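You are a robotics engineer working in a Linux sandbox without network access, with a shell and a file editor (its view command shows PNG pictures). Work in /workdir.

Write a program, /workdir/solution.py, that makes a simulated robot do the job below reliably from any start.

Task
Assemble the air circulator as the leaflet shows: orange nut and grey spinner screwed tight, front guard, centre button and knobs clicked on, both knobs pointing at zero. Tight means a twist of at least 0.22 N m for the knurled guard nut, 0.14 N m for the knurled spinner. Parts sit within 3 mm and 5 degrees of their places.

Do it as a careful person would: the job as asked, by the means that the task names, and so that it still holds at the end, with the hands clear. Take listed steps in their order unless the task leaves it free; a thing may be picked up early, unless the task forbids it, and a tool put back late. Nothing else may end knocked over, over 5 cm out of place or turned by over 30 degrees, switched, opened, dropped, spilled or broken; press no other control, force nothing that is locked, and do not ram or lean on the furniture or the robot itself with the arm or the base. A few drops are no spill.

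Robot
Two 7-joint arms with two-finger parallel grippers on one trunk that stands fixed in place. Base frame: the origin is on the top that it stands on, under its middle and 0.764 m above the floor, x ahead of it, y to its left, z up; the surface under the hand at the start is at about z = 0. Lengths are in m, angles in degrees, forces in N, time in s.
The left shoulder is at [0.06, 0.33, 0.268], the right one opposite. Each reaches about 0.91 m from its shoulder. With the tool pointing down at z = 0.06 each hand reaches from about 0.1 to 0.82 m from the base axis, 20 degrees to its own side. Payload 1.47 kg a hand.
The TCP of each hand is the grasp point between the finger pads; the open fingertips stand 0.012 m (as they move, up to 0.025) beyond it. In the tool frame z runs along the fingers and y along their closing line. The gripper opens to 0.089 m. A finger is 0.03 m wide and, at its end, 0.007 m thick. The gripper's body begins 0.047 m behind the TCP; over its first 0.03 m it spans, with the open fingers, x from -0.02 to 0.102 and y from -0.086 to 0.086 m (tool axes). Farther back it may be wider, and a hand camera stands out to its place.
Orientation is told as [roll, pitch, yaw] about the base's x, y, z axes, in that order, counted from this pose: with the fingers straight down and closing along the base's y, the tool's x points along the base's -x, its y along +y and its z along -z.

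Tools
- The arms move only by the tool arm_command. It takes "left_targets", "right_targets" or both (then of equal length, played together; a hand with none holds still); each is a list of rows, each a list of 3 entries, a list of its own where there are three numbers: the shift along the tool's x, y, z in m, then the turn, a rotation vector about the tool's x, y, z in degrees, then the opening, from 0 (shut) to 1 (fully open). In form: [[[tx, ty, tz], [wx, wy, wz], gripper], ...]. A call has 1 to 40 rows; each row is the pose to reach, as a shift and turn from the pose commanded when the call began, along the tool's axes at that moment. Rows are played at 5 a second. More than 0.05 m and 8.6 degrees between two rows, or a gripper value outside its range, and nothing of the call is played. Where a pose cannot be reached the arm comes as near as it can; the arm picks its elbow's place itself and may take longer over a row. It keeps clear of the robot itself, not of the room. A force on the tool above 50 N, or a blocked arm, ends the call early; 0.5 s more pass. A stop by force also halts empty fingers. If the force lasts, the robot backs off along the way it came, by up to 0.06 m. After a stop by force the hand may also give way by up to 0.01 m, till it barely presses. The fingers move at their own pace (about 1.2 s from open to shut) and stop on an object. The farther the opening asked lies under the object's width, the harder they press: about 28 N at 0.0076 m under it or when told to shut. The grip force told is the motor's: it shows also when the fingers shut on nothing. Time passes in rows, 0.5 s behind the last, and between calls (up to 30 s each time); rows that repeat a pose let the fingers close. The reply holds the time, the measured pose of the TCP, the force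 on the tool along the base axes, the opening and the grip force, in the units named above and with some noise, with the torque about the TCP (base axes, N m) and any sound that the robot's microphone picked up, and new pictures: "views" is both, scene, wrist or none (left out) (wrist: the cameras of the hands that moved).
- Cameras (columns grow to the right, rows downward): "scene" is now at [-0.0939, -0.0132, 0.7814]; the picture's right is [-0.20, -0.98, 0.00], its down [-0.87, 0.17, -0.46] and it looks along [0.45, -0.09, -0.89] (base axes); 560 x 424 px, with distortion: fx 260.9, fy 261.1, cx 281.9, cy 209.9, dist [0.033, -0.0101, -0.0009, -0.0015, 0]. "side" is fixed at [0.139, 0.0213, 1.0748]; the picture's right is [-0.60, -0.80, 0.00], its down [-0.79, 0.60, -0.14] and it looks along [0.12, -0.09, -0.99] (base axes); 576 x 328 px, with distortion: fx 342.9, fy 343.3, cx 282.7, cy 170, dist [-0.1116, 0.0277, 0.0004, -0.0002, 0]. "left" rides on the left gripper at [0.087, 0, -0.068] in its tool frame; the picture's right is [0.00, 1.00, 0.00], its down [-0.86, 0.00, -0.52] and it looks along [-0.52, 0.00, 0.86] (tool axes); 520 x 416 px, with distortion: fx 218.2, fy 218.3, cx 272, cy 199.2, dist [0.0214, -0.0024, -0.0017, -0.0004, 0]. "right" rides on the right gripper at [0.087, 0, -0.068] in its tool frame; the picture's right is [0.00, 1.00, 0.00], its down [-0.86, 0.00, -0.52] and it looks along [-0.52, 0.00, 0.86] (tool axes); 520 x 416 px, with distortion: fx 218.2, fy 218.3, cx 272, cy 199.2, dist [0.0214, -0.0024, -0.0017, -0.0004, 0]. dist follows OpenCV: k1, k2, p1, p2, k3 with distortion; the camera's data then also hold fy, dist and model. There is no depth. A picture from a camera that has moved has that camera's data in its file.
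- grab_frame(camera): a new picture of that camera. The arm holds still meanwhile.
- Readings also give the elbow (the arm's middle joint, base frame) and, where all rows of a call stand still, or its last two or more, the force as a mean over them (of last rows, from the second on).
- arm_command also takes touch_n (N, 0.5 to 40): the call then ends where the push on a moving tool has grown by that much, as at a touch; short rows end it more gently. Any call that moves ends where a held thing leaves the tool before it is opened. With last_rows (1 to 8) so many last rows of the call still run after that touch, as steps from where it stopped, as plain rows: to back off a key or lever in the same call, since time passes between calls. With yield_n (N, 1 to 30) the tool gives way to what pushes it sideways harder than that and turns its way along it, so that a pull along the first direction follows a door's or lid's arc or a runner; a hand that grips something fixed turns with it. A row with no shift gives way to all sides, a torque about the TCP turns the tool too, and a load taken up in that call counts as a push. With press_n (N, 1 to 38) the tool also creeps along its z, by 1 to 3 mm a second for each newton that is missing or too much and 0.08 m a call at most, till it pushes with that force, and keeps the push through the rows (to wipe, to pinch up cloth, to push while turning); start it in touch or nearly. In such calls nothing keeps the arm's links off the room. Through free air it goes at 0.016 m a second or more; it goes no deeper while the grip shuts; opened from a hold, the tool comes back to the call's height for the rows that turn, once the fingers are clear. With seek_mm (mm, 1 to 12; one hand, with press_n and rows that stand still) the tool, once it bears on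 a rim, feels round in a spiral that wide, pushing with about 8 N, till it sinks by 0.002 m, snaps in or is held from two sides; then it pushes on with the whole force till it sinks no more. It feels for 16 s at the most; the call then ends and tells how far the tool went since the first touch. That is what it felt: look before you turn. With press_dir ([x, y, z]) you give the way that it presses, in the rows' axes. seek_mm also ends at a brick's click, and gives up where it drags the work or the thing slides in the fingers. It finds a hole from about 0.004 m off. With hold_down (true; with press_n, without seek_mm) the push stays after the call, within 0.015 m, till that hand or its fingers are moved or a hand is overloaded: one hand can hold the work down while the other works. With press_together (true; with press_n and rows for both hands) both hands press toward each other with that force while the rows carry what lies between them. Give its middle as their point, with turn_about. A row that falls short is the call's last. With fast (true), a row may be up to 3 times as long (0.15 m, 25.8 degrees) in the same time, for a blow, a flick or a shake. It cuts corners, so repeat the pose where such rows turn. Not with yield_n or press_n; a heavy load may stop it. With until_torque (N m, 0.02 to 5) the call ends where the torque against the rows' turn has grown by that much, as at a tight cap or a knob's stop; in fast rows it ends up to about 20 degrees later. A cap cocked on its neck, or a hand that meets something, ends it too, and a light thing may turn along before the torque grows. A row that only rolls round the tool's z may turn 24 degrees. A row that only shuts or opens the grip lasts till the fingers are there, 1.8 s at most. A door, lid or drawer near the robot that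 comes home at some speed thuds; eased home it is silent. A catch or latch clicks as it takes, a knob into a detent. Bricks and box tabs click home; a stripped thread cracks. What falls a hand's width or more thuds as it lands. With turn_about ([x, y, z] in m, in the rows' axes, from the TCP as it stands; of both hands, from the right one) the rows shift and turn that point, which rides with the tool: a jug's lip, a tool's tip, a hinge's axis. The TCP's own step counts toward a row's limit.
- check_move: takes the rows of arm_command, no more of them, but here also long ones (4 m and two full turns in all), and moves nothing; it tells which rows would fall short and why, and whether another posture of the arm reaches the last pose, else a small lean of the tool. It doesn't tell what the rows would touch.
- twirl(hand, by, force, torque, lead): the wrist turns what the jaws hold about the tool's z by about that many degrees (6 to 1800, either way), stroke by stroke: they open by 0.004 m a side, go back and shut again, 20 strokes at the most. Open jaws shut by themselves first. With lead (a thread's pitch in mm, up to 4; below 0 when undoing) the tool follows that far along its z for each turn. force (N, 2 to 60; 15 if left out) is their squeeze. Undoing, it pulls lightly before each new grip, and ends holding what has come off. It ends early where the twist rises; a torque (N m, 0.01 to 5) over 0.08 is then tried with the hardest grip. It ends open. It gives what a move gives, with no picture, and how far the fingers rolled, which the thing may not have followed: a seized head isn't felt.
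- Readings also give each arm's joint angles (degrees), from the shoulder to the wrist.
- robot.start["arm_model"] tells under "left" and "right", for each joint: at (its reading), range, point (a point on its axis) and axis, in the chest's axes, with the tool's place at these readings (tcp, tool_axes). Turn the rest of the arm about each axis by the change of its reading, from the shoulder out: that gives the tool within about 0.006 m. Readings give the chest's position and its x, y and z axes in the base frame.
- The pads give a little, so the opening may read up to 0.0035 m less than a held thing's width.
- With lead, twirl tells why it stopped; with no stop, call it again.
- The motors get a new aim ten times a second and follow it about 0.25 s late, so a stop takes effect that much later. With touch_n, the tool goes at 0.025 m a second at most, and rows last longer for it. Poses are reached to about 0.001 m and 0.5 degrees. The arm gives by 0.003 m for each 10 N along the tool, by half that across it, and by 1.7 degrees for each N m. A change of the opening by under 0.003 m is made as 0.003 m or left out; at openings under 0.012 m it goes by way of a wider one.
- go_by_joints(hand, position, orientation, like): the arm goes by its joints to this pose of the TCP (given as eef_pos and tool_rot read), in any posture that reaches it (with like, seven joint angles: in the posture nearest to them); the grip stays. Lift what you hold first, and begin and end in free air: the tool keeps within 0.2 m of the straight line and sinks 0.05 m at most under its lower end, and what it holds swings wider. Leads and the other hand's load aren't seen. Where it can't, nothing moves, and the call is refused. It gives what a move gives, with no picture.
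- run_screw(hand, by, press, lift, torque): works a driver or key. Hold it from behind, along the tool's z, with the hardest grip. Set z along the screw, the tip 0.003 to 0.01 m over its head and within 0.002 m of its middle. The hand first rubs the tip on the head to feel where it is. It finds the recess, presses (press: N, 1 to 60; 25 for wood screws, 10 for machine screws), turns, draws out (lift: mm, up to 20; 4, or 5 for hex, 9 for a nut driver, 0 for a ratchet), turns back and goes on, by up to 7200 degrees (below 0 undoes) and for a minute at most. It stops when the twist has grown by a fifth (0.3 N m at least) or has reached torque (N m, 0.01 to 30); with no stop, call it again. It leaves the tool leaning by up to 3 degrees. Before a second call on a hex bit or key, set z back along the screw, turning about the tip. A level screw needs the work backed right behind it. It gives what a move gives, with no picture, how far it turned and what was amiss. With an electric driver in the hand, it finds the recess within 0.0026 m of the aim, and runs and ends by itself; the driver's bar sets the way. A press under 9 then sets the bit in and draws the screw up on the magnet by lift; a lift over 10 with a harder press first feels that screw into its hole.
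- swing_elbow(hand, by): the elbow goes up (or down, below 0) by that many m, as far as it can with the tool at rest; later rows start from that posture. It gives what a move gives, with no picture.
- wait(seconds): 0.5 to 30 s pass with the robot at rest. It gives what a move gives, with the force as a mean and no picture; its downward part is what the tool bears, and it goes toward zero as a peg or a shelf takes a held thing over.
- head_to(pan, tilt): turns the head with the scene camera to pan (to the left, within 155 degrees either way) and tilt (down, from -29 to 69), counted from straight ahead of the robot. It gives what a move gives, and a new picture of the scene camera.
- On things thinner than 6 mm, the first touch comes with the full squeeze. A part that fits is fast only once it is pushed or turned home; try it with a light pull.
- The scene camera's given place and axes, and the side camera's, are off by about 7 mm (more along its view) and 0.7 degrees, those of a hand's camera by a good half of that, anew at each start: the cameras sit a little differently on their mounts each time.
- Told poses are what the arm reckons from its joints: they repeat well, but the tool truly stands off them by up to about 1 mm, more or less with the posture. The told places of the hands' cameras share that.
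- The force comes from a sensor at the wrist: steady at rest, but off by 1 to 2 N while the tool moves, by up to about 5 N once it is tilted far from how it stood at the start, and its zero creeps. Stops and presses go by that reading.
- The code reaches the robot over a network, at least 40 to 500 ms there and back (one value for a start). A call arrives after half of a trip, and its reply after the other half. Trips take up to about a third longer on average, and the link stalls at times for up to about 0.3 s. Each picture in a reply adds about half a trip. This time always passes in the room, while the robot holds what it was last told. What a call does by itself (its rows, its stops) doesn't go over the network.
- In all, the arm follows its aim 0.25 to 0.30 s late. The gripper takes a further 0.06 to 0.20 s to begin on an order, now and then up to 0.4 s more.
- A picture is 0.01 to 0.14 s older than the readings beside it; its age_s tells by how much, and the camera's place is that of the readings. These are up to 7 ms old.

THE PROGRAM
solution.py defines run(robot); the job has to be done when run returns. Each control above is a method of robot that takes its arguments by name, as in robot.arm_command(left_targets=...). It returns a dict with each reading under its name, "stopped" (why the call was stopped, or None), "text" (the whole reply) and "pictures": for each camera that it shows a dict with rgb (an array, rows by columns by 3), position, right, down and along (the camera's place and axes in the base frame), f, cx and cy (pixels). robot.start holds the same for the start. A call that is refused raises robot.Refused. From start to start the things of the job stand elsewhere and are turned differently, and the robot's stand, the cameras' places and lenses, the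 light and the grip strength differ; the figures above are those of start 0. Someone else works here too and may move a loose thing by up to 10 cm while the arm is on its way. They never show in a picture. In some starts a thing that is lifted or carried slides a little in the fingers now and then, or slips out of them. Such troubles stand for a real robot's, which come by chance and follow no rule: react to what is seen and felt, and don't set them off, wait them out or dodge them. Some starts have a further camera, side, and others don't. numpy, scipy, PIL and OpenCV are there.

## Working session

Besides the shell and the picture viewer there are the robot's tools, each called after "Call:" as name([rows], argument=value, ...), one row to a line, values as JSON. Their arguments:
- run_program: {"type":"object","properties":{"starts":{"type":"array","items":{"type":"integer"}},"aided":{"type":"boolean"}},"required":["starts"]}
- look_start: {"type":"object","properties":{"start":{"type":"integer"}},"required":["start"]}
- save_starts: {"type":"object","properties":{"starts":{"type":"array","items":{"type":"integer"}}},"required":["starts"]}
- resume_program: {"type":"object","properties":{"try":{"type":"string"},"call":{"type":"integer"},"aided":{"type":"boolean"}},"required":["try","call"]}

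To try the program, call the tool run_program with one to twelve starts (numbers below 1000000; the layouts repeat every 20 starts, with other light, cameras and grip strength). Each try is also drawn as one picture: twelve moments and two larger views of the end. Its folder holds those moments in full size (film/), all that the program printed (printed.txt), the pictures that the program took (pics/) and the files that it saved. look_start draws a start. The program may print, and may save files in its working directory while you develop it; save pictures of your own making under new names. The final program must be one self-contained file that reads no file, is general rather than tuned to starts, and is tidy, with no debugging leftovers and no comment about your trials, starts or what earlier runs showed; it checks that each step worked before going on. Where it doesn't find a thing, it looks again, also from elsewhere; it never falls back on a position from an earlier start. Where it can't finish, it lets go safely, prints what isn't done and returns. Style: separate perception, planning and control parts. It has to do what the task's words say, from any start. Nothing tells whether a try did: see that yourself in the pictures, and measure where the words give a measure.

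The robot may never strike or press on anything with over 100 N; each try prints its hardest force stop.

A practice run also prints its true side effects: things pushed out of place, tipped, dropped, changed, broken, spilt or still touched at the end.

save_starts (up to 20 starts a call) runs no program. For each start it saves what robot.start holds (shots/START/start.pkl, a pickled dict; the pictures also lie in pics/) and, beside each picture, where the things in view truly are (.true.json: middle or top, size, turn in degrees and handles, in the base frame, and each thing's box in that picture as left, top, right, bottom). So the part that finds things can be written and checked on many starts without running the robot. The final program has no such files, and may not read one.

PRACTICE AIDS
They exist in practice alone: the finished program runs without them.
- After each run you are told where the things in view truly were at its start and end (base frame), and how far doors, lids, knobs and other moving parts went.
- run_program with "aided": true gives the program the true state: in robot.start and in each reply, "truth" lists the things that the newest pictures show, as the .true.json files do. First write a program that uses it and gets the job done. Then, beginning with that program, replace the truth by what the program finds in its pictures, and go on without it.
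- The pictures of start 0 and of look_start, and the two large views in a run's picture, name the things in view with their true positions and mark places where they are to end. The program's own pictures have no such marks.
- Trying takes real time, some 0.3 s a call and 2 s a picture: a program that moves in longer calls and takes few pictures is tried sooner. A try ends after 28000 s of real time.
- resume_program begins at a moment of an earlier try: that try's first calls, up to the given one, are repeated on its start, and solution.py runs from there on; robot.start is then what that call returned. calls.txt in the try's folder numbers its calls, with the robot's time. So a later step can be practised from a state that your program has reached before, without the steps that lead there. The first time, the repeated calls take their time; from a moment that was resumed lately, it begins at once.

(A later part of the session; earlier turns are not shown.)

```bash
cd /workdir && cat src/60_job.py
```

```text
# ---------------------------------------------------------------------------------------------
# The job
# ---------------------------------------------------------------------------------------------

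class Moved(Trouble):
    """A part is not where the plan had it, but its new place is known."""
    patience = 20


class Stuck(Trouble):
    """A part cannot be got back."""
    patience = 1


class Assembly:
    """Takes the parts from the board and fastens them on the stand, in the leaflet's order."""

    # Where a part is tried on its place, as distances and angles from the hand's heading.
    TRIALS = [(0.0, 0)] + [(0.002, angle) for angle in (0, 180, 60, 240, 120, 300)] + [
        (0.004, angle) for angle in (0, 180, 36, 216, 144, 324, 72, 252, 108, 288)]

    def __init__(self, robot):
        self.place = Workplace(robot)
        self.scene, self.planner = self.place.scene, self.place.planner
        self.faults = []

    def run(self):
        """Works through the items; after a mishap it finds out how things stand and goes on from there."""
        self.place.prepare()
        troubles, shaken = Counter(), False
        while loose := self.scene.loose():
            try:
                if shaken:
                    self.free(self.place.working)
                    shaken = False
                self.advance(loose)
            except Trouble as trouble:
                print(f"Mishap: {trouble}.")
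                troubles.update([str(trouble), type(trouble)])
                if troubles[str(trouble)] > trouble.patience or troubles[Knock] > 2:
                    return
                if not isinstance(trouble, Moved):
                    shaken = True
                    self.doubt()
                if not isinstance(trouble, (Moved, Slip)):
                    self.scene.snags.append(self.place.working.pose)

    def doubt(self):
        """Notes that the item in work may no longer be where it was, unless the hand still holds it."""
        hand, item = self.place.working, self.scene.held
        if item is not None and not item.mounted and hand.grip is None:
            item.place, item.lost = hand.dropped_at or item.place, True
            hand.dropped_at = None

    def advance(self, loose):
        """Takes the next step: gets back an item that went astray, or else mounts the one that is due."""
        at_hand = loose[:1] + [item for item in loose[1:] if not item.put_off]
        for item in at_hand:
            if item.lost or item.astray:
                self.retrieve(item)
                return
        if loose[0].part is REAR_GUARD:
            for later in at_hand[1:]:
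                self.make_handy(later)
        item, plan = loose[0], self.make_handy(loose[0])
        self.scene.held = item
        if plan is None:
            item.astray = True
            raise Trouble(f"no hand can bring the {item.part.name} to the stand")
        if item.face_down:
            self.turn_over(item, plan)
        else:
            self.mount(item, plan)

    def retrieve(self, item):
        """Finds an item, and brings it to the board or turns it upright if it needs that.

        Where that cannot be done, the item next to it is moved aside, or else it is put off till it is due.
        """
        self.scene.held = item
        if item.lost:
            self.place.find(item)
        if not item.lost and not item.astray:
            return
        item.moves += 1
        if not item.lost and item.moves <= 14 and self.bring_back(item):
            return
        blocker = self.scene.blocker(item)
        if blocker is None or item.moves > 14:
            fate = "nowhere to be seen" if item.lost else "out of reach"
            item.lost = item.put_off = True
            raise Stuck(f"the {item.part.name} is {fate}")
        print(f"Moving the {blocker.part.name} to get at the {item.part.name}.")
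        blocker.place, blocker.lost = self.scene.where(blocker), not blocker.mounted
        blocker.mounted, blocker.astray = False, True
        self.retrieve(blocker)
        item.lost = True

    def bring_back(self, item):
        """Takes a stray item a step nearer to standing upright on the board; tells whether there is such a step."""
        if plan := self.planner.passing(item, item.place):
            self.turn_over(item, plan)
        elif option := self.planner.relocation(item):
            self.relocate(item, *option[1:])
        else:
            return False
        item.lost, item.astray = True, False
        return True

    def withdraw(self):
        """Sets down what is held, and takes the hands away."""
        hand = self.place.working
        with suppress(Trouble):
            self.free(hand)
        with suppress(Trouble):
            if hand.grip is not None:
                self.lower(hand, self.scene.held)
        for hand in self.place.hands:
            with suppress(Trouble):
                self.place.park(hand)

    def free(self, hand):
        """Leaves the hand empty and in free air, whatever it was doing."""
        hand.ease()
        if hand.grip is not None:
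            item = self.scene.held
            option = self.planner.setting_down(hand.arm, hand.grip, item)
            if option is None:
                self.lower(hand, item)
            else:
                self.put_down(hand, item, *option)
            item.lost = item.astray or option is None
            return
        if not hand.opening:
            hand.open(hand.gap + 0.010)
        if abs(hand.pose.lean) > 5.0 and hand.position[2] < 0.2:
            hand.move(self.planner.way_out(hand.pose, *self.place.outfit(hand)))

    def make_handy(self, item):
        """Moves an item that lies awkwardly to a better spot; returns the plan to mount it."""
        for _ in range(3):
            plan = self.planner.mounting(item)
            if plan is not None and (plan.cost < 2.5 or self.scene.on_socket(item)):
                break
            option = self.planner.relocation(item)
            if option is None or plan is not None and option[0] > plan.cost - 0.7:
                break
            self.relocate(item, *option[1:])
        return plan

    def relocate(self, item, plan, spot):
        hand = self.grasp(item, plan)
        if self.lift(hand, item):
            self.put_down(hand, item, spot, plan.put_heading)

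    def turn_over(self, item, plan):
        """Passes an item to the other hand, which takes it by its far end and sets it down."""
        part, giver, taker = item.part, self.grasp(item, plan), self.place.idle
        self.lift(giver, item)
        self.place.travel(giver, self.planner.meeting(giver.arm, giver.grip))
        grip = Grip.shared(part)
        pose = self.planner.meeting(taker.arm, grip)
        taker.open(part.opening)
        self.place.travel(taker, pose.backed(0.15))
        taker.move(pose.backed(0.025))
        taker.feel(pose, pose.axes[:, 2])
        taker.shut()
        keeper, leaver = (taker, giver) if abs(taker.gap - part.width) < 0.004 else (giver, taker)
        leaver.open(part.opening)
        leaver.move(leaver.pose.backed(0.15))
        keeper.grip, item.place = keeper.grip or grip, Place(keeper.position)
        self.free(self.place.use(keeper.arm))
        item.lost = True
        if keeper is giver:
            raise Trouble(f"the other hand did not get hold of the {part.name}")

    def grasp(self, item, plan):
        """Brings a hand to an item, follows it by eye where it lies in plain view, and grips it; returns the hand."""
        hand, part, planned = self.place.use(plan.arm), item.part, item.place
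        self.scene.held = item
        hand.open(min(plan.opening, hand.opening))
        self.place.travel(hand, plan.grip.pose_on(planned, plan.pick_heading).backed(0.10))
        hand.open(plan.opening)
        for looks in range(0 if item.astray or self.scene.on_socket(item) and part is not KNOB else 6):
            before, item.place = item.place, self.place.locate(hand, item)
            if (level_distance(item.place.position, planned.position) > 0.008
                    or abs(wrap(item.place.yaw - planned.yaw)) > 12.0):
                raise Moved(f"the {part.name} has moved")
            if looks and level_distance(item.place.position, before.position) < 0.0015:
                break
            hand.move(plan.grip.pose_on(item.place, plan.pick_heading).backed(0.035))
        self.close_on(hand, item, plan.grip, plan.pick_heading)
        return hand

    def close_on(self, hand, item, grip, heading):
        part, pose = item.part, grip.pose_on(item.place, heading)
        hand.move(pose.backed(0.035))
        if hand.feel(pose, pose.axes[:, 2], step=0.004):
            if hand.miss(pose) > (0.007 if item.astray else 0.002):
                raise Trouble(f"the fingers came down on something at the {part.name}")
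            hand.move(hand.pose.backed(0.001), within=0.0007)
        hand.shut()
        if not max(0.001, part.width - 0.004) < hand.gap < part.width + (0.007 if item.astray else 0.004):
            raise Trouble(f"the fingers did not close on the {part.name}")
        hand.grip = grip if item.astray else grip.taken(hand.pose, item.place)

    def lift(self, hand, item):
        """Takes the grasped item up; lets it go instead where a light pull shows that it is fast on the stand."""
        part, start = item.part, hand.pose
        if (item.astray or self.scene.on_socket(item)) and hand.holds_fast():
            self.let_go(hand, part)
            if item.astray:
                raise Trouble(f"the {part.name} is caught")
            return False
        foot = at_height(item.place.position, item.place.to_base(part.hull())[:, 2].min())
        on_shaft = foot[2] > 0.06 and level_distance(foot, self.scene.stand.position) < part.radius + 0.01
        free = self.scene.target(item, part.meets)[2] if on_shaft or self.scene.on_socket(item) else 0.0
        hand.move(start.shifted((max(free - foot[2], 0.0) + 0.012) * UP))
        hand.move(self.planner.way_out(hand.pose, *self.place.outfit(hand)))
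        item.place = hand.grip.place(hand.pose)
        return True

    def let_go(self, hand, part):
        hand.ease()
        hand.open(part.width + 0.016)
        hand.move(hand.pose.shifted(0.04 * UP), step=0.015)

    def put_down(self, hand, item, spot, heading):
        pose = hand.grip.pose(spot, heading)
        self.place.travel(hand, pose.shifted(0.015 * UP))
        hand.feel(pose.shifted(-0.005 * UP))
        place = hand.grip.place(hand.pose)
        item.place = item.part.laid(at_height(place.position, spot[2]), hand.grip.settles, heading, place.yaw)
        self.let_go(hand, item.part)

    def lower(self, hand, item):
        """Sets what is held down on whatever lies under it."""
        for _ in range(3):
            if hand.feel(hand.pose.at(max(hand.position[2] - 0.15, 0.01)), step=0.004):
                break
        item.place = hand.grip.place(hand.pose)
        self.let_go(hand, item.part)

    def mount(self, item, plan):
        part, hand = item.part, self.place.use(plan.arm)
        self.place.travel(hand, plan.grip.pose(self.scene.target(item, max(part.meets + 0.04, 0.16)), plan.put_heading))
        self.place.inspect_stand(hand)
        self.grasp(item, plan)
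        if self.lift(hand, item):
            heading = self.scene.stand.yaw - hand.grip.turn if part is KNOB else plan.put_heading
            self.place.travel(hand, hand.grip.pose(self.scene.target(item, part.meets + 0.014), heading))
            if part not in (KNOB, REAR_GUARD, FRONT_GUARD):
                self.place.inspect_stand(hand)
            self.put_on(hand, item, heading)
            item.place = Place(self.scene.target(item, part.rests))
            if part.click_top:
                self.click(hand, item, plan.grip)
            elif part.lies_loose:
                self.let_go(hand, part)
        if part.lead:
            self.screw(hand, item)
        if part is KNOB and abs(self.pointer_error(hand, item)) > 5.0:
            self.faults.append("a knob is fast but does not point at zero")
        hand.move(hand.pose.at(max(hand.position[2], 0.2)))
        if part.lies_loose and not self.place.shows_seated(hand.look(), item):
            raise Trouble(f"the {part.name} is not on its place")
        item.mounted = True
        with suppress(Trouble):
            self.place.inspect_stand(hand)

    def put_on(self, hand, item, heading):
        """Lowers the held part till it rests on its place, feeling round for the way in.

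        It may have slid in the fingers, so a first touch beside the way in tells the height to get below.
        """
        part = item.part
        deepest = hand.grip.pose(self.scene.target(item, part.rests - 0.009), heading)

        def touch(distance, angle):
            goal = deepest.shifted(distance * unit(heading + angle))
            hand.move(goal.at(hand.position[2] - 0.005))
            if not hand.feel(goal):
                raise Trouble(f"the {part.name} met nothing where its place should be")
            return hand.position[2]

        hand.sounds, item.turns = "", 0.0
        rim = touch(0.0055, 90.0)
        for trial in self.TRIALS:
            hand.move(hand.pose.at(max(hand.position[2], rim) + 0.010))
            rim = max(rim, touch(*trial))
            hand.settle(3.0 if part.rim_grip else 7.0)
            if hand.position[2] < min(rim - 0.004, deepest.position[2] + 0.02):
                return
            hand.ease()
        raise Trouble(f"the {part.name} does not go onto its place")

    def click(self, hand, item, grip):
        """Pushes a part home: first in the grip, then from above with the shut fingers."""
        part = item.part
        clicked = hand.press_till_click(np.arange(10.0, part.grip_push + 1.0, 7.0))
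        self.let_go(hand, part)
        if clicked:
            return
        if part is KNOB:
            self.aim(hand, item, grip)
        push = self.planner.push(hand.arm, item, hand.pose.heading)
        if push is None:
            raise Trouble(f"the fingers cannot get at the {part.name} to push it")
        hand.shut()
        self.place.travel(hand, push.shifted(0.010 * UP))
        hand.bear_on(push)
        clicked = hand.press_till_click((17.0, 24.0, 31.0, 38.0), beyond=3)
        hand.move(hand.pose.shifted(0.03 * UP))
        if not clicked:
            raise Trouble(f"the {part.name} did not click")

    def pointer_error(self, hand, item):
        """Looks at the knob under the hand; tells how far it would have to turn to point at zero."""
        hand.move(hand.pose.at(0.17))
        item.place = self.place.locate(hand, item)
        self.place.inspect_stand(hand)
        return wrap(self.scene.stand.yaw - item.place.yaw)

    def aim(self, hand, item, grip):
        """Turns a knob that sits loose on its pin to zero; once it has clicked, it turns no more."""
        pose = hand.pose
        for tolerance in np.linspace(1.4, 2.4, 6):
            error = self.pointer_error(hand, item)
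            if not self.scene.on_socket(item) or abs(error) > 25.0:
                break
            if abs(error) < tolerance:
                return
            self.place.travel(hand, pose)
            self.close_on(hand, item, grip, pose.heading)
            hand.move(hand.grip.pose(hand.grip.place(hand.pose).position, hand.pose.heading + error), within=0.0007)
            self.let_go(hand, KNOB)
        raise Trouble("the knob does not sit on its pin pointing at zero")

    def screw(self, hand, item):
        """Runs a nut down its thread and tightens it; one that binds on the way is undone."""
        part, tight = item.part, False
        needed = 1000.0 * (part.rests - part.seat) / part.lead
        level = Grip.nominal(part, 0.0, 0.0).pose(self.scene.target(item, part.seat + 0.0025), 0.0).position[2]
        hand.ease()
        hand.open(part.width + 0.012)
        for _ in range(int(needed) + 7):
            hand.move(Pose(at_height(hand.position, level), hand.pose.heading), within=0.001)
            turns, stiff = hand.twirl(1.0, part.lead, 0.07)
            item.turns += turns
            tight = stiff and self.tighten(hand, item)
            if tight:
                break
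        if item.turns < needed - 2.5:
            hand.twirl(-item.turns - 2.0, -part.lead, part.twist)
            hand.open(part.width + 0.016)
            item.turns = 0.0
            raise Trouble(f"the {part.name} binds on its thread")
        if not tight:
            hand.shut()
            if not hand.holds_fast():    # only one of its ends takes the thread
                item.place, item.astray = part.turned_over(Place(self.scene.target(item, part.seat))), True
            self.let_go(hand, part)
            raise Trouble(f"the {part.name} does not get tight")
        hand.move(hand.pose.shifted(0.04 * UP), step=0.015)

    def tighten(self, hand, item):
        """Turns a nut on in small steps, with a push that keeps the stand still; tells whether it got tight.

        It is tight at the full twist, or where it bears most of that again and again.
        """
        part, shares, tight = item.part, [], False
        hand.move(Pose(hand.position, hand.arm.azimuth(hand.position) + 30.0))
        zero = hand.twist()
        hand.shut()
        hand.press(6.0)
        while not tight and len(shares) < 40:
            hand.play([(np.zeros(3), np.array([0.0, 0.0, 2.0]))] * 2)
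            item.turns += 2.0 / 360.0
            shares.append((hand.twist() - zero) / part.twist)
            tight = shares[-1] > 1.0 or sum(share > 0.8 for share in shares) > 6
        hand.ease()
        hand.open(part.width + 0.016)
        return tight


def run(robot):
    assembly = Assembly(robot)
    try:
        assembly.run()
    except Trouble as trouble:
        print(f"Stopped: {trouble}.")
    assembly.withdraw()
    undone = assembly.faults + [f"the {item.part.name} is not mounted" for item in assembly.scene.loose()]
    print(f"Not done: {'; '.join(undone)}." if undone else "The air circulator is assembled.")
```

```bash
cd /workdir && cat src/42_scene.py src/15_gripper.py src/10_geometry.py
```

```text
@dataclass(frozen=True)
class Solid:
    """An upright obstacle: a rectangle widened by a radius, between two heights; it may be a tube."""
    area: Area
    radius: float
    bottom: float
    top: float
    bore: float = -1.0

    def level_gap(self, points):
        outside = np.maximum(np.abs(self.area.place.to_local(points)[..., :2]) - self.area.half, 0.0)
        return np.sqrt(outside[..., 0] ** 2 + outside[..., 1] ** 2) - self.radius

    def distance(self, points):
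        gap = self.level_gap(points)
        level = np.maximum(np.maximum(gap, self.bore - self.radius - gap), 0.0)
        upright = np.maximum(np.maximum(points[..., 2] - self.top, self.bottom - points[..., 2]), 0.0)
        return np.sqrt(level ** 2 + upright ** 2)


def cylinders(part, place):
    foot = place.position
    if place.tilt > 5.0:
        hull, middle = place.to_base(part.hull()), place.to_base(part.height / 2 * UP)
        spread = np.linalg.norm((hull - middle)[:, :2], axis=1).max()
        return [Solid(around(middle, 0.0), spread, -1.0, hull[:, 2].max())]
    return [Solid(around(foot, 0.0), radius, foot[2] + bottom, foot[2] + top, *bore)
            for radius, bottom, top, *bore in part.body]


def block(place, xs, ys, top):
    middle = Place(place.to_base(np.array([np.mean(xs), np.mean(ys), 0.0])), place.yaw)
    return Solid(Area(middle, np.abs([xs[1] - xs[0], ys[1] - ys[0]]) / 2), 0.0, -1.0, place.position[2] + top)


@dataclass(eq=False)
class Item:
    """One piece of the kit: where it goes in the stand's frame, and where it lies until then."""
    part: Part
    socket: np.ndarray
    place: Place = None
    lost: bool = False         # it has to be looked for, from that place on
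    astray: bool = False       # it lies so that it cannot be mounted from there
    face_down: bool = False    # it lies as if upright, but shows its back
    put_off: bool = False      # it could not be got back so far
    moves: int = 0             # how often it was moved to get it back
    turns: float = 0.0         # how far it is screwed on
    mounted: bool = False

    @property
    def middle(self):
        return self.part.middle(self.place)


class Scene:
    """What is known of the workplace."""

    def __init__(self):
        self.board = None
        self.stand = None
        self.held = None    # the item that a hand went for last
        self.snags = []     # poses at which something went wrong
        self.items = [Item(KNOB, pin) for pin in PINS] + [
            Item(part, np.zeros(3)) for part in (REAR_GUARD, NUT, ROTOR, SPINNER, FRONT_GUARD, BUTTON)]

    def loose(self):
        return [item for item in self.items if not item.mounted]

    def item(self, part):
        return next(item for item in self.items if item.part is part)

    def target(self, item, height):
        return self.stand.to_base(item.socket + height * UP)

    def on_socket(self, item):
        """Whether an item sits on its pin or on the shaft, fast or not."""
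        offset = item.place.position - self.target(item, (item.part.rests + item.part.seat) / 2)
        return np.hypot(*offset[:2]) < 0.005 and abs(offset[2]) < 0.009 and item.place.tilt < 10.0

    def on_stand(self, item):
        return item.mounted or item.place is not None and not item.lost and self.on_socket(item)

    @property
    def deck(self):
        middle = np.array([(STAND_BACK + STAND_FRONT) / 2, 0.0, STAND_DECK])
        return Area(Place(self.stand.to_base(middle), self.stand.yaw), np.array([STAND_FRONT - middle[0], STAND_SIDE]))

    def ground(self, point):
        """The height of the surface under a point."""
        return max([0.0] + [area.place.position[2] for area in (self.board, self.deck) if area.inset(point) > 0.0])

    def things(self, without=None, ahead=False):
        """The kit as obstacles; with ahead, also the parts that will be on the stand before this item's turn."""
        solids = cylinders(STAND, self.stand) + [
            block(self.stand, (STAND_BACK, STAND_FRONT), (-STAND_SIDE, STAND_SIDE), STAND_DECK),
            block(self.stand, (-0.022, 0.022), (-0.058, 0.058), 0.080)]
        for item in self.items:
            if item is without:
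                ahead = False
                continue
            if item.mounted or ahead:
                solids += cylinders(item.part, Place(self.target(item, item.part.seat)))
            if not item.mounted and item.place is not None:
                solids += cylinders(item.part, item.place)
        return solids

    def surroundings(self, item):
        """Room left for what stands round the board: the leaflet behind it, tools at its ends.

        Where an item has strayed off the board, the table is taken to be bare that far.
        """
        place, (depth, length) = self.board.place, self.board.half
        bare = np.zeros(2)
        if item is not None and item.astray and self.board.inset(item.middle) < 0.03:
            bare = np.maximum(np.abs(place.to_local(item.middle)[:2]) + 0.045 - self.board.half, 0.0)
        behind = [block(place, (depth + gap, 1.0), (-1.5, 1.5), top)
                  for gap, top in ((0.01 + bare[0], 0.07), (0.05, 0.16), (0.10, 0.27))]
        beside = [block(place, (-depth, 1.0), (side * (length + gap), side * 1.5), top)
                  for gap, top in ((0.02 + bare[1], 0.07), (0.15, 0.24)) for side in (-1, 1)]
        return behind + beside

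    def solids(self, without=None, ahead=False):
        return self.things(without, ahead) + self.surroundings(without)

    def where(self, item):
        return Place(self.target(item, item.part.seat)) if item.mounted else item.place

    def blocker(self, item):
        """The nearest item that may be in the way of the fingers, or hide a lost one, and can be moved; or None."""
        last = [other for other in self.items if other.mounted][-1:]
        movable = [other for other in self.items if other is not item and not other.lost and not other.astray
                   and (not other.mounted or other in last and other.part.lies_loose)]
        gaps = [level_distance(item.middle, self.where(other).position) - other.part.radius for other in movable]
        return movable[np.argmin(gaps)] if min(gaps, default=np.inf) < item.part.radius + 0.03 else None

    def admits(self, item, place):
        """Whether an item can lie like this: not in the ground or in another item, and flat or else propped."""
        part, hull = item.part, place.to_base(item.part.hull())
        air = hull[:, 2].min() - self.ground(hull.mean(0))
        propped = min(solid.distance(np.vstack([hull, place.position])).min() for solid in self.things(item)) < 0.01
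        flat = part.small or abs(place.axes[2, 2]) > 0.85
        return air > -0.012 - 0.15 * part.radius and (propped or air < 0.008 and flat) and not self.taken(item, place)

    def taken(self, item, place):
        """Whether another item, or the stand's white boss, which might pass for this item, is at this place."""
        part, middle = item.part, item.part.middle(place)
        for other in self.items:
            if other is not item and not other.lost and (other.part.colour == part.colour or other.part is KNOB):
                near = other.part.radius + part.radius / 2 if other.part.small and part.small else 0.012
                if np.linalg.norm(other.part.middle(self.where(other)) - middle) < near:
                    return True
        return part is KNOB and level_distance(middle, self.stand.position) < 0.012

    def credit(self, item, place):
        """How sure a sighting is: a small grey part is easily mistaken, except on the bare board."""
        part, middle = item.part, item.part.middle(place)
        bare = self.board.inset(middle) > 0.0 and min(solid.level_gap(middle) for solid in self.things(item)) > 0.0
        return place.quality - (0.15 if part in (KNOB, SPINNER) and not bare else 0.0)

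    def stand_outlines(self):
        """The edges that show of the stand and of what is on it, in the stand's frame."""
        plate_edge, boss_edge = STAND.outlines
        cover = STAND.hull()
        outlines = [replace(plate_edge, cover=cover[cover[:, 2] > STAND_DECK]), boss_edge]
        for item in self.items:
            if self.on_stand(item):
                part = item.part
                if part is REAR_GUARD:
                    outlines = [boss_edge]
                elif part is not KNOB:
                    outlines = [edge for edge in outlines if edge.points[:, 0].max() > part.radius]
                foot = item.socket + (part.seat if item.mounted else part.rests) * UP
                outlines += [edge.shifted(foot) for edge in part.outlines if not edge.hole]
        return outlines

    @property
    def guarded(self):
        """Whether the rear guard is on, which hides the stand's foot."""
        return self.on_stand(self.item(REAR_GUARD))


# The gripper, in the tool frame.

FULL_OPENING = 0.089


def fingertip(opening):
    """How far the fingertips stand beyond the TCP; they swing on an arc as they shut."""
    return 0.055 * np.sqrt(1.0 - ((opening / 2 - 0.009) / 0.055) ** 2) - 0.030


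# Blocks that enclose it, each as two end faces (z, x from, x to, y from, y to): the palm, the body,
# the wrist, the box on its back, the camera and the camera's rod.
BODY_BLOCKS = [((-0.047, -0.022, 0.022, -0.046, 0.046), (-0.075, -0.036, 0.036, -0.050, 0.050)),
               ((-0.075, -0.032, 0.032, -0.052, 0.052), (-0.200, -0.040, 0.040, -0.052, 0.052)),
               ((-0.200, -0.060, 0.060, -0.060, 0.060), (-0.300, -0.075, 0.075, -0.075, 0.075)),
               ((-0.082, -0.059, -0.030, -0.018, 0.018), (-0.122, -0.059, -0.030, -0.018, 0.018)),
               ((-0.060, 0.076, 0.102, -0.015, 0.015), (-0.105, 0.076, 0.114, -0.015, 0.015)),
               ((-0.090, 0.070, 0.090, -0.007, 0.007), (-0.130, 0.035, 0.055, -0.007, 0.007))]


def finger_blocks(opening):
    """The blocks of the palm and the fingers, which are those that the hand's camera sees."""
    inner, tip = opening / 2, fingertip(opening)
    blocks = BODY_BLOCKS[:1]
    for side in (-1, 1):
        faces = [(z, -half, half, side * inner, side * (inner + thick)) for z, half, thick in
                 ((tip, 0.015, 0.007), (tip - 0.030, 0.016, 0.013), (tip - 0.050, 0.017, 0.040),
                  (-0.076, 0.017, 0.043))]
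        blocks += zip(faces, faces[1:])
    return blocks


def block_points(block, spacing=1.0):
    """Points on the skin of a block."""
    def steps(start, end):
        return np.linspace(start, end, int(abs(np.subtract(end, start)).max() / spacing) + 2)

    points = []
    for layer, (z, x0, x1, y0, y1) in enumerate(steps(*block)):
        points += [(x, y, z) for x in steps(x0, x1) for y in steps(y0, y1)
                   if layer == 0 or x in (x0, x1) or y in (y0, y1)]
    return np.array(points)
"""Assembles the air circulator: knobs, rear guard, nut, rotor, spinner, front guard, button.

The file has five parts: the kit's dimensions, perception, planning, control and the job itself.
Lengths are in metres, angles in degrees, forces in newtons; places are in the robot's base frame.
"""
from collections import Counter
from contextlib import suppress
from dataclasses import dataclass, replace
from functools import cache, cached_property
from itertools import chain, product

import cv2
import numpy as np
from scipy import ndimage
from scipy.optimize import least_squares
from scipy.spatial.transform import Rotation

UP = np.array([0.0, 0.0, 1.0])
HEAD_COLUMN = np.zeros(3)
FINGERS_DOWN = np.diag([-1.0, 1.0, -1.0])   # the tool's axes at roll = pitch = yaw = 0


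def wrap(angle):
    return (angle + 180.0) % 360.0 - 180.0


def unit(angle):
    """The level unit vector with this bearing."""
    return np.array([np.cos(np.radians(angle)), np.sin(np.radians(angle)), 0.0])


def bearing(vector):
    return float(np.degrees(np.arctan2(vector[1], vector[0])))


def normalised(vectors):
    return vectors / np.maximum(np.linalg.norm(vectors, axis=-1, keepdims=True), 1e-9)


def level_distance(a, b):
    return float(np.hypot(a[0] - b[0], a[1] - b[1]))


def at_height(point, z):
    return np.array([point[0], point[1], z], float)


def about_z(angle):
    return Rotation.from_euler("z", angle, degrees=True).as_matrix()


def tipping(tilt, heading):
    """The turn that tips an upright thing by this angle toward a bearing."""
    return Rotation.from_rotvec(tilt * unit(heading + 90.0), degrees=True)


@dataclass(frozen=True)
class Pose:
    """A tool pose with a level closing line.

    heading is the bearing of the camera's side of the tool; lean tips the wrist toward that side.
    """
    position: np.ndarray
    heading: float
    lean: float = 0.0

    @cached_property
    def axes(self):
        tipped = Rotation.from_euler("y", -self.lean, degrees=True).as_matrix()
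        return about_z(self.heading + 180.0) @ FINGERS_DOWN @ tipped

    def shifted(self, shift):
        return replace(self, position=self.position + shift)

    def at(self, z):
        return replace(self, position=at_height(self.position, z))

    def backed(self, distance):
        return self.shifted(-distance * self.axes[:, 2])

    @property
    def steep(self):
        """Whether it leans so far that the wrist cannot be trusted to turn it to any heading."""
        return abs(self.lean) > 28.0

    def resembles(self, other):
        return (np.linalg.norm(self.position - other.position) < 0.05
                and abs(wrap(self.heading - other.heading)) < 25.0 and abs(self.lean - other.lean) < 10.0)
```

```bash
cd /workdir && cat src/20_kit.py; cat dev/t_reloc.py dev/rs.py dev/ed.py lg.sh; ls dev dev/states
```

```text
# ---------------------------------------------------------------------------------------------
# The kit. Each part's frame has its origin at the middle of its foot; the stand's lies under the
# shaft, with x pointing from the knobs to the motor, which is the way to the dials' zero.
# ---------------------------------------------------------------------------------------------

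@dataclass(frozen=True)
class Outline:
    """A convex edge of a part; the channel is higher inside it (sense 1) or outside (sense -1)."""
    points: np.ndarray
    channel: str
    contrast: float
    sense: float = 1.0
    hole: bool = False
    cover: np.ndarray = None    # corners of a body that may hide it

    def shifted(self, shift):
        return replace(self, points=self.points + shift)


@dataclass(frozen=True)
class Band:
    """A ring round a part's axis, and the shares of a colour there that count as none and as all."""
    colour: str
    z: float
    radii: tuple
    shares: tuple = (0.3, 1.0)


@dataclass(frozen=True)
class Edge:
    """The silhouette of some rings (radius, height) of a part."""
    colour: str
    profile: tuple
    face: int = 0        # it lies on the top (1) or on the foot (-1), and shows only where that is turned up
    kind: str = "rim"    # the colour lies inside a rim and round a hole; a bore is dark
    weight: float = 1.0


@dataclass(frozen=True)
class Looks:
    """How a part shows however it lies: as a blob of colour round a point on its axis, and by its edges."""
    middle: float    # height of that point over the foot
    radii: tuple     # within which the first edge's colour shows, and beyond which it does not
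    edges: tuple


@dataclass(frozen=True, eq=False)
class Part:
    name: str
    body: tuple              # cylinders (radius, bottom, top, perhaps a bore) that enclose it
    bands: tuple
    outlines: tuple
    looks: Looks = None
    width: float = 0.0       # between the fingers
    opening: float = 0.0     # of the fingers as they come down
    tips: float = 0.0        # height of the fingertips over the foot in the grip
    wall: float = 0.0        # height up to which its side is straight, if it is small
    rim_grip: float = 0.0    # from the axis to the grip, if it is taken by its wall
    meets: float = 0.0       # height of its foot over the stand's where the two can first touch,
    rests: float = 0.0       # where it rests when put on loosely,
    seat: float = 0.0        # and where it is home
    click_top: float = 0.0   # for a push fit: height of the face to push on
    grip_push: float = 17.0  # and the hardest push that the grip on it bears
    lead: float = 0.0        # for a thread: its pitch in mm
    twist: float = 0.0       # and the torque to tighten it with, in N m

    @property
    def radius(self):
        return max(cylinder[0] for cylinder in self.body)

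    @property
    def height(self):
        return max(cylinder[2] for cylinder in self.body)

    @property
    def colour(self):
        return self.looks.edges[0].colour

    @property
    def lies_loose(self):
        return not self.lead and not self.click_top

    @property
    def small(self):
        """Whether it fits between the fingers as a whole."""
        return 2 * self.radius < FULL_OPENING

    @property
    def sides(self):
        """The sides of the hand on which its axis can lie in the grip."""
        return (1.0, -1.0) if self.rim_grip else (0.0,)

    def half_height(self, tilt):
        """The height of its middle where it touches the ground with this tilt."""
        return self.radius * abs(unit(tilt)[1]) + self.height / 2 * abs(unit(tilt)[0])

    def middle(self, place):
        return place.to_base(self.looks.middle * UP)

    def laid(self, spot, tilt, heading, yaw=0.0):
        """Its place where it rests on a spot, tilted this far toward a heading."""
        tip = tipping(tilt, heading)
        return Place(spot + self.half_height(tilt) * UP - tip.apply(self.height / 2 * UP), yaw, tip)

    def turned_over(self, place):
        return replace(place, position=place.to_base(self.height * UP), tip=place.tip * tipping(180.0, 0.0))

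    def hull(self):
        return np.vstack([rings((radius, bottom), (radius, top))[::4] for radius, bottom, top, *_ in self.body])


def rings(*profile):
    return np.array([r * unit(angle) + z * UP for r, z in profile for angle in range(0, 360, 5)])


def plate(back, front, side, corner, heights):
    centres = [(front - corner, side - corner), (back + corner, side - corner),
               (back + corner, corner - side), (front - corner, corner - side)]
    return np.array([at_height(centre, z) + corner * unit(90 * quarter + angle) for z in heights
                     for quarter, centre in enumerate(centres) for angle in range(0, 91, 10)])


BOARD_TOP, BOARD_HALF = 0.009, np.array([0.17, 0.38])
STAND_BACK, STAND_FRONT, STAND_SIDE, STAND_DECK = -0.1312, 0.055, 0.064, 0.028
PINS = (np.array([-0.1071, 0.0311, 0.0]), np.array([-0.1071, -0.0311, 0.0]))

STAND = Part(
    "stand", ((0.042, 0.0, 0.090), (0.0165, 0.090, 0.108), (0.005, 0.108, 0.146)),
    (Band("white", 0.107, (0.006, 0.014), (0.2, 0.9)), Band("teal", 0.09, (0.026, 0.036), (0.4, 1.0))),
    (Outline(plate(STAND_BACK, STAND_FRONT, STAND_SIDE, 0.023, (0.0238, 0.0128)), "cool", 0.08),
     Outline(rings((0.016, 0.1063), (0.0163, 0.090)), "red", 0.08)))
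KNOB = Part(
    "knob", ((0.0135, 0.0, 0.017),),
    (Band("white", 0.016, (0.0, 0.011)), Band("wood", 0.012, (0.020, 0.026))),
    (Outline(rings((0.0134, 0.0155), (0.0115, 0.017)), "pale", 0.15),),
    Looks(0.0085, (0.009, 0.019), (
        Edge("white", ((0.0134, 0.0), (0.0134, 0.0155), (0.0115, 0.017))), Edge("white", ((0.0128, 0.0165),), 1),
        Edge("white", ((0.0134, 0.0),), -1), Edge("white", ((0.0033, 0.0),), -1, "bore", 3.0))),
    width=0.0265, opening=0.050, tips=0.0025, wall=0.0155, meets=0.036, rests=0.0297, seat=0.0285, click_top=0.017,
    grip_push=0.0)
REAR_GUARD = Part(
    "rear guard", ((0.076, 0.0, 0.003), (0.0835, 0.003, 0.046, 0.077)),
    (Band("white", 0.003, (0.020, 0.031)), Band("wood", 0.0, (0.0, 0.012), (0.1, 0.8)),
     Band("white", 0.046, (0.078, 0.084), (0.1, 0.8)), Band("wood", 0.01, (0.040, 0.070), (-0.2, 0.3))),
    (Outline(rings((0.0175, 0.003)), "pale", 0.15, -1, True), Outline(rings((0.0337, 0.003)), "pale", 0.15),
     Outline(rings((0.0828, 0.046)), "pale", 0.15)),
    Looks(0.002, (0.033, 0.040), (
        Edge("white", ((0.0337, 0.0), (0.0337, 0.003))), Edge("white", ((0.0175, 0.002),), 0, "hole"),
        Edge("white", ((0.0828, 0.041), (0.0828, 0.046))))),
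    width=0.0045, opening=0.030, tips=0.035, rim_grip=0.081, meets=0.146, rests=0.090, seat=0.090)
NUT = Part(
    "guard nut", ((0.026, 0.0, 0.012),),
    (Band("orange", 0.012, (0.018, 0.025), (0.2, 1.0)), Band("orange", 0.012, (0.0, 0.010), (0.8, 0.0)),
     Band("orange", 0.012, (0.034, 0.040), (0.6, 0.0))),
    (Outline(rings((0.026, 0.012)), "warm", 0.05), Outline(rings((0.0168, 0.012)), "warm", 0.05, -1, True)),
    Looks(0.006, (0.026, 0.032), (
        Edge("orange", ((0.026, 0.0), (0.026, 0.012))), Edge("orange", ((0.0168, 0.012),), 1, "hole"),
        Edge("orange", ((0.0168, 0.0),), -1, "hole"))),
    width=0.052, opening=0.072, tips=0.002, wall=0.012, meets=0.146, rests=0.100, seat=0.093, lead=1.2, twist=0.33)
ROTOR = Part(
    "rotor", ((0.067, 0.0, 0.019), (0.020, 0.0, 0.026)),
    (Band("blue", 0.026, (0.007, 0.019), (0.2, 1.0)), Band("blue", 0.015, (0.030, 0.055), (0.2, 0.7)),
     Band("blue", 0.015, (0.070, 0.082), (0.4, 0.0))),
    (Outline(rings((0.004, 0.026)), "pale", 0.15, -1, True), Outline(rings((0.0197, 0.026)), "pale", 0.08)),
    Looks(0.012, (0.060, 0.072), (
        Edge("blue", ((0.066, 0.013),), weight=0.5), Edge("blue", ((0.0197, 0.026),), 1),
        Edge("blue", ((0.004, 0.026),), 1, "hole", 5.0))),
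    width=0.040, opening=0.060, tips=0.020, meets=0.146, rests=0.109, seat=0.109)
SPINNER = Part(
    "spinner", ((0.015, 0.0, 0.020),),
    (Band("dark", 0.015, (0.0, 0.011)), Band("wood", 0.010, (0.022, 0.028))),
    (Outline(rings((0.015, 0.001), (0.0151, 0.012), (0.011, 0.0172), (0.005, 0.0195)), "red", 0.04, -1),),
    Looks(0.009, (0.010, 0.020), (
        Edge("dark", ((0.015, 0.0), (0.015, 0.012), (0.011, 0.0172), (0.005, 0.0195))),
        Edge("dark", ((0.0043, 0.0),), -1, "bore", 3.0))),
    width=0.0297, opening=0.055, tips=0.0055, wall=0.012, meets=0.146, rests=0.140, seat=0.135, lead=1.0, twist=0.20)
FRONT_GUARD = Part(
    "front guard", ((0.0885, 0.0, 0.037), (0.024, 0.0, 0.048), (0.005, 0.0, 0.058)),
    (Band("white", 0.048, (0.0, 0.021)), Band("teal", 0.008, (0.080, 0.088), (0.05, 0.55)),
     Band("wood", 0.03, (0.045, 0.070), (-0.3, 0.25))),
    (Outline(rings((0.0239, 0.0475)), "pale", 0.1), Outline(rings((0.0877, 0.001), (0.0877, 0.011)), "warm", 0.05, -1)),
    Looks(0.046, (0.022, 0.030), (
        Edge("white", ((0.024, 0.038), (0.024, 0.048))), Edge("white", ((0.024, 0.048),), 1),
        Edge("teal", ((0.0877, 0.0), (0.0877, 0.011))))),
    width=0.048, opening=0.064, tips=0.038, meets=0.137, rests=0.130, seat=0.129, click_top=0.058,
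    grip_push=38.0)
BUTTON = Part(
    "centre button", ((0.019, 0.0, 0.015),),
    (Band("orange", 0.011, (0.0, 0.015)), Band("orange", 0.011, (0.026, 0.032), (0.5, 0.0))),
    (Outline(rings((0.0191, 0.0098), (0.011, 0.0135)), "warm", 0.05),),
    Looks(0.007, (0.012, 0.024), (
        Edge("orange", ((0.0191, 0.0), (0.0191, 0.0098), (0.011, 0.0135))),
        Edge("orange", ((0.005, 0.0),), -1, "bore", 3.0))),
    width=0.0375, opening=0.060, tips=0.0025, wall=0.0098, meets=0.187, rests=0.1795, seat=0.178, click_top=0.015)
# usage: t_reloc.py RUN STATE ITEM [x y z tilt toward] : why a relocation fails
_a=__import__('sys').argv; __name__='x'; exec(open('dev/t_find.py').read())
st=pickle.load(open(f'runs/{_a[1]}/state_{_a[2]}.pkl','rb')); W=workplace(st); sc=W.scene; P=W.planner; item=sc.items[int(_a[3])]; part=item.part; item.astray=True; item.lost=False
def pl(p): return None if p is None else f'{p.arm.side} lean {p.grip.lean} swing {p.grip.swing} tilt {p.grip.tilt} open {p.opening:.3f} pick {p.pick_heading:.0f} put {p.put_heading} cost {p.cost:.1f}'
print(part.name,item.place.position*1e3,item.place.tilt,'stand',sc.stand.position*1e3,sc.stand.yaw,'board',sc.board.place.position*1e3,sc.board.place.yaw)
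solids=sc.solids(item); bottom = item.place.to_base(part.hull())[:, 2].min(); higher = [s for s in solids if s.top > bottom + 0.005]
for o in (part.opening,part.width+0.009): print(o,[pl(p) for p in P.picks(item,o,higher)][:3])
print('spots',np.array(P.spots_for(item))*1e3)
r=P.relocation(item); print(r and (r[0],pl(r[1]),r[2]*1e3)); b=sc.blocker(item); print('blocker',b and b.part.name)
# usage: rs.py RUN N [UNTIL] : prepares a resume from STATE N of that run
import sys,pickle
st=pickle.load(open(f'/workdir/runs/{sys.argv[1]}/state_{sys.argv[2]}.pkl','rb')); st['n']=int(sys.argv[2]); st['until']=(sys.argv[3:] or [None])[0]
t=[l.split()[1] for l in open(f'/workdir/runs/{sys.argv[1]}/calls.txt') if l.split()[0]==sys.argv[2]][0]
pickle.dump(st,open(f'/workdir/dev/states/{t}','wb')); print(t)
def sub(p,*pairs):
    p='/workdir/src/'+p if '/' not in p else p
    s=open(p).read()
    for a,b in pairs:
        assert a in s,(p,a); s=s.replace(a,b)
    open(p,'w').write(s)
def cut(p,start,end,new):
    p='/workdir/src/'+p if '/' not in p else p
    s=open(p).read(); a=s.index(start); b=s.index(end,a+1) if end else len(s); open(p,'w').write(s[:a]+new+s[b:])
# usage: lg.sh START [pattern] ; latest log of that start
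D=$(ls -d runs/*_start$1 | sort | tail -1); echo $D
if [ -n "$2" ]; then grep -nE "$2" $D/log.txt | cut -c1-${3:-200}; else cut -c1-200 $D/log.txt; fi
dev:
cases.py
collect.py
crop.py
ctl1.py
dims.py
dims2.py
dims3.py
ed.py
hooks.py
lib.py
rs.py
shots.py
states
t_415.py
t_aim.py
t_cal.py
t_ch.py
t_cover.py
t_ex.py
t_false.py
t_find.py
t_fp.py
t_grip.py
t_guess.py
t_held.py
t_kpush.py
t_loc.py
t_plan.py
t_plan2.py
t_ptr.py
t_rec.py
t_reloc.py
t_search.py
t_seat.py
t_slip.py
t_st.py
t_stray.py
t_sum.py
t_turn.py
v.py
v2.py
v3.py
v4.py
v5.py
x1.py
x_knob.py
x_meet.py
x_push.py
x_push2.py
x_push3.py
x_push4.py
x_stiff.py
x_tight.py
x_tight2.py

dev/states:
1014.6
1161.3
147.2
1915.2
490.6
594.9
600.4
738.0
```

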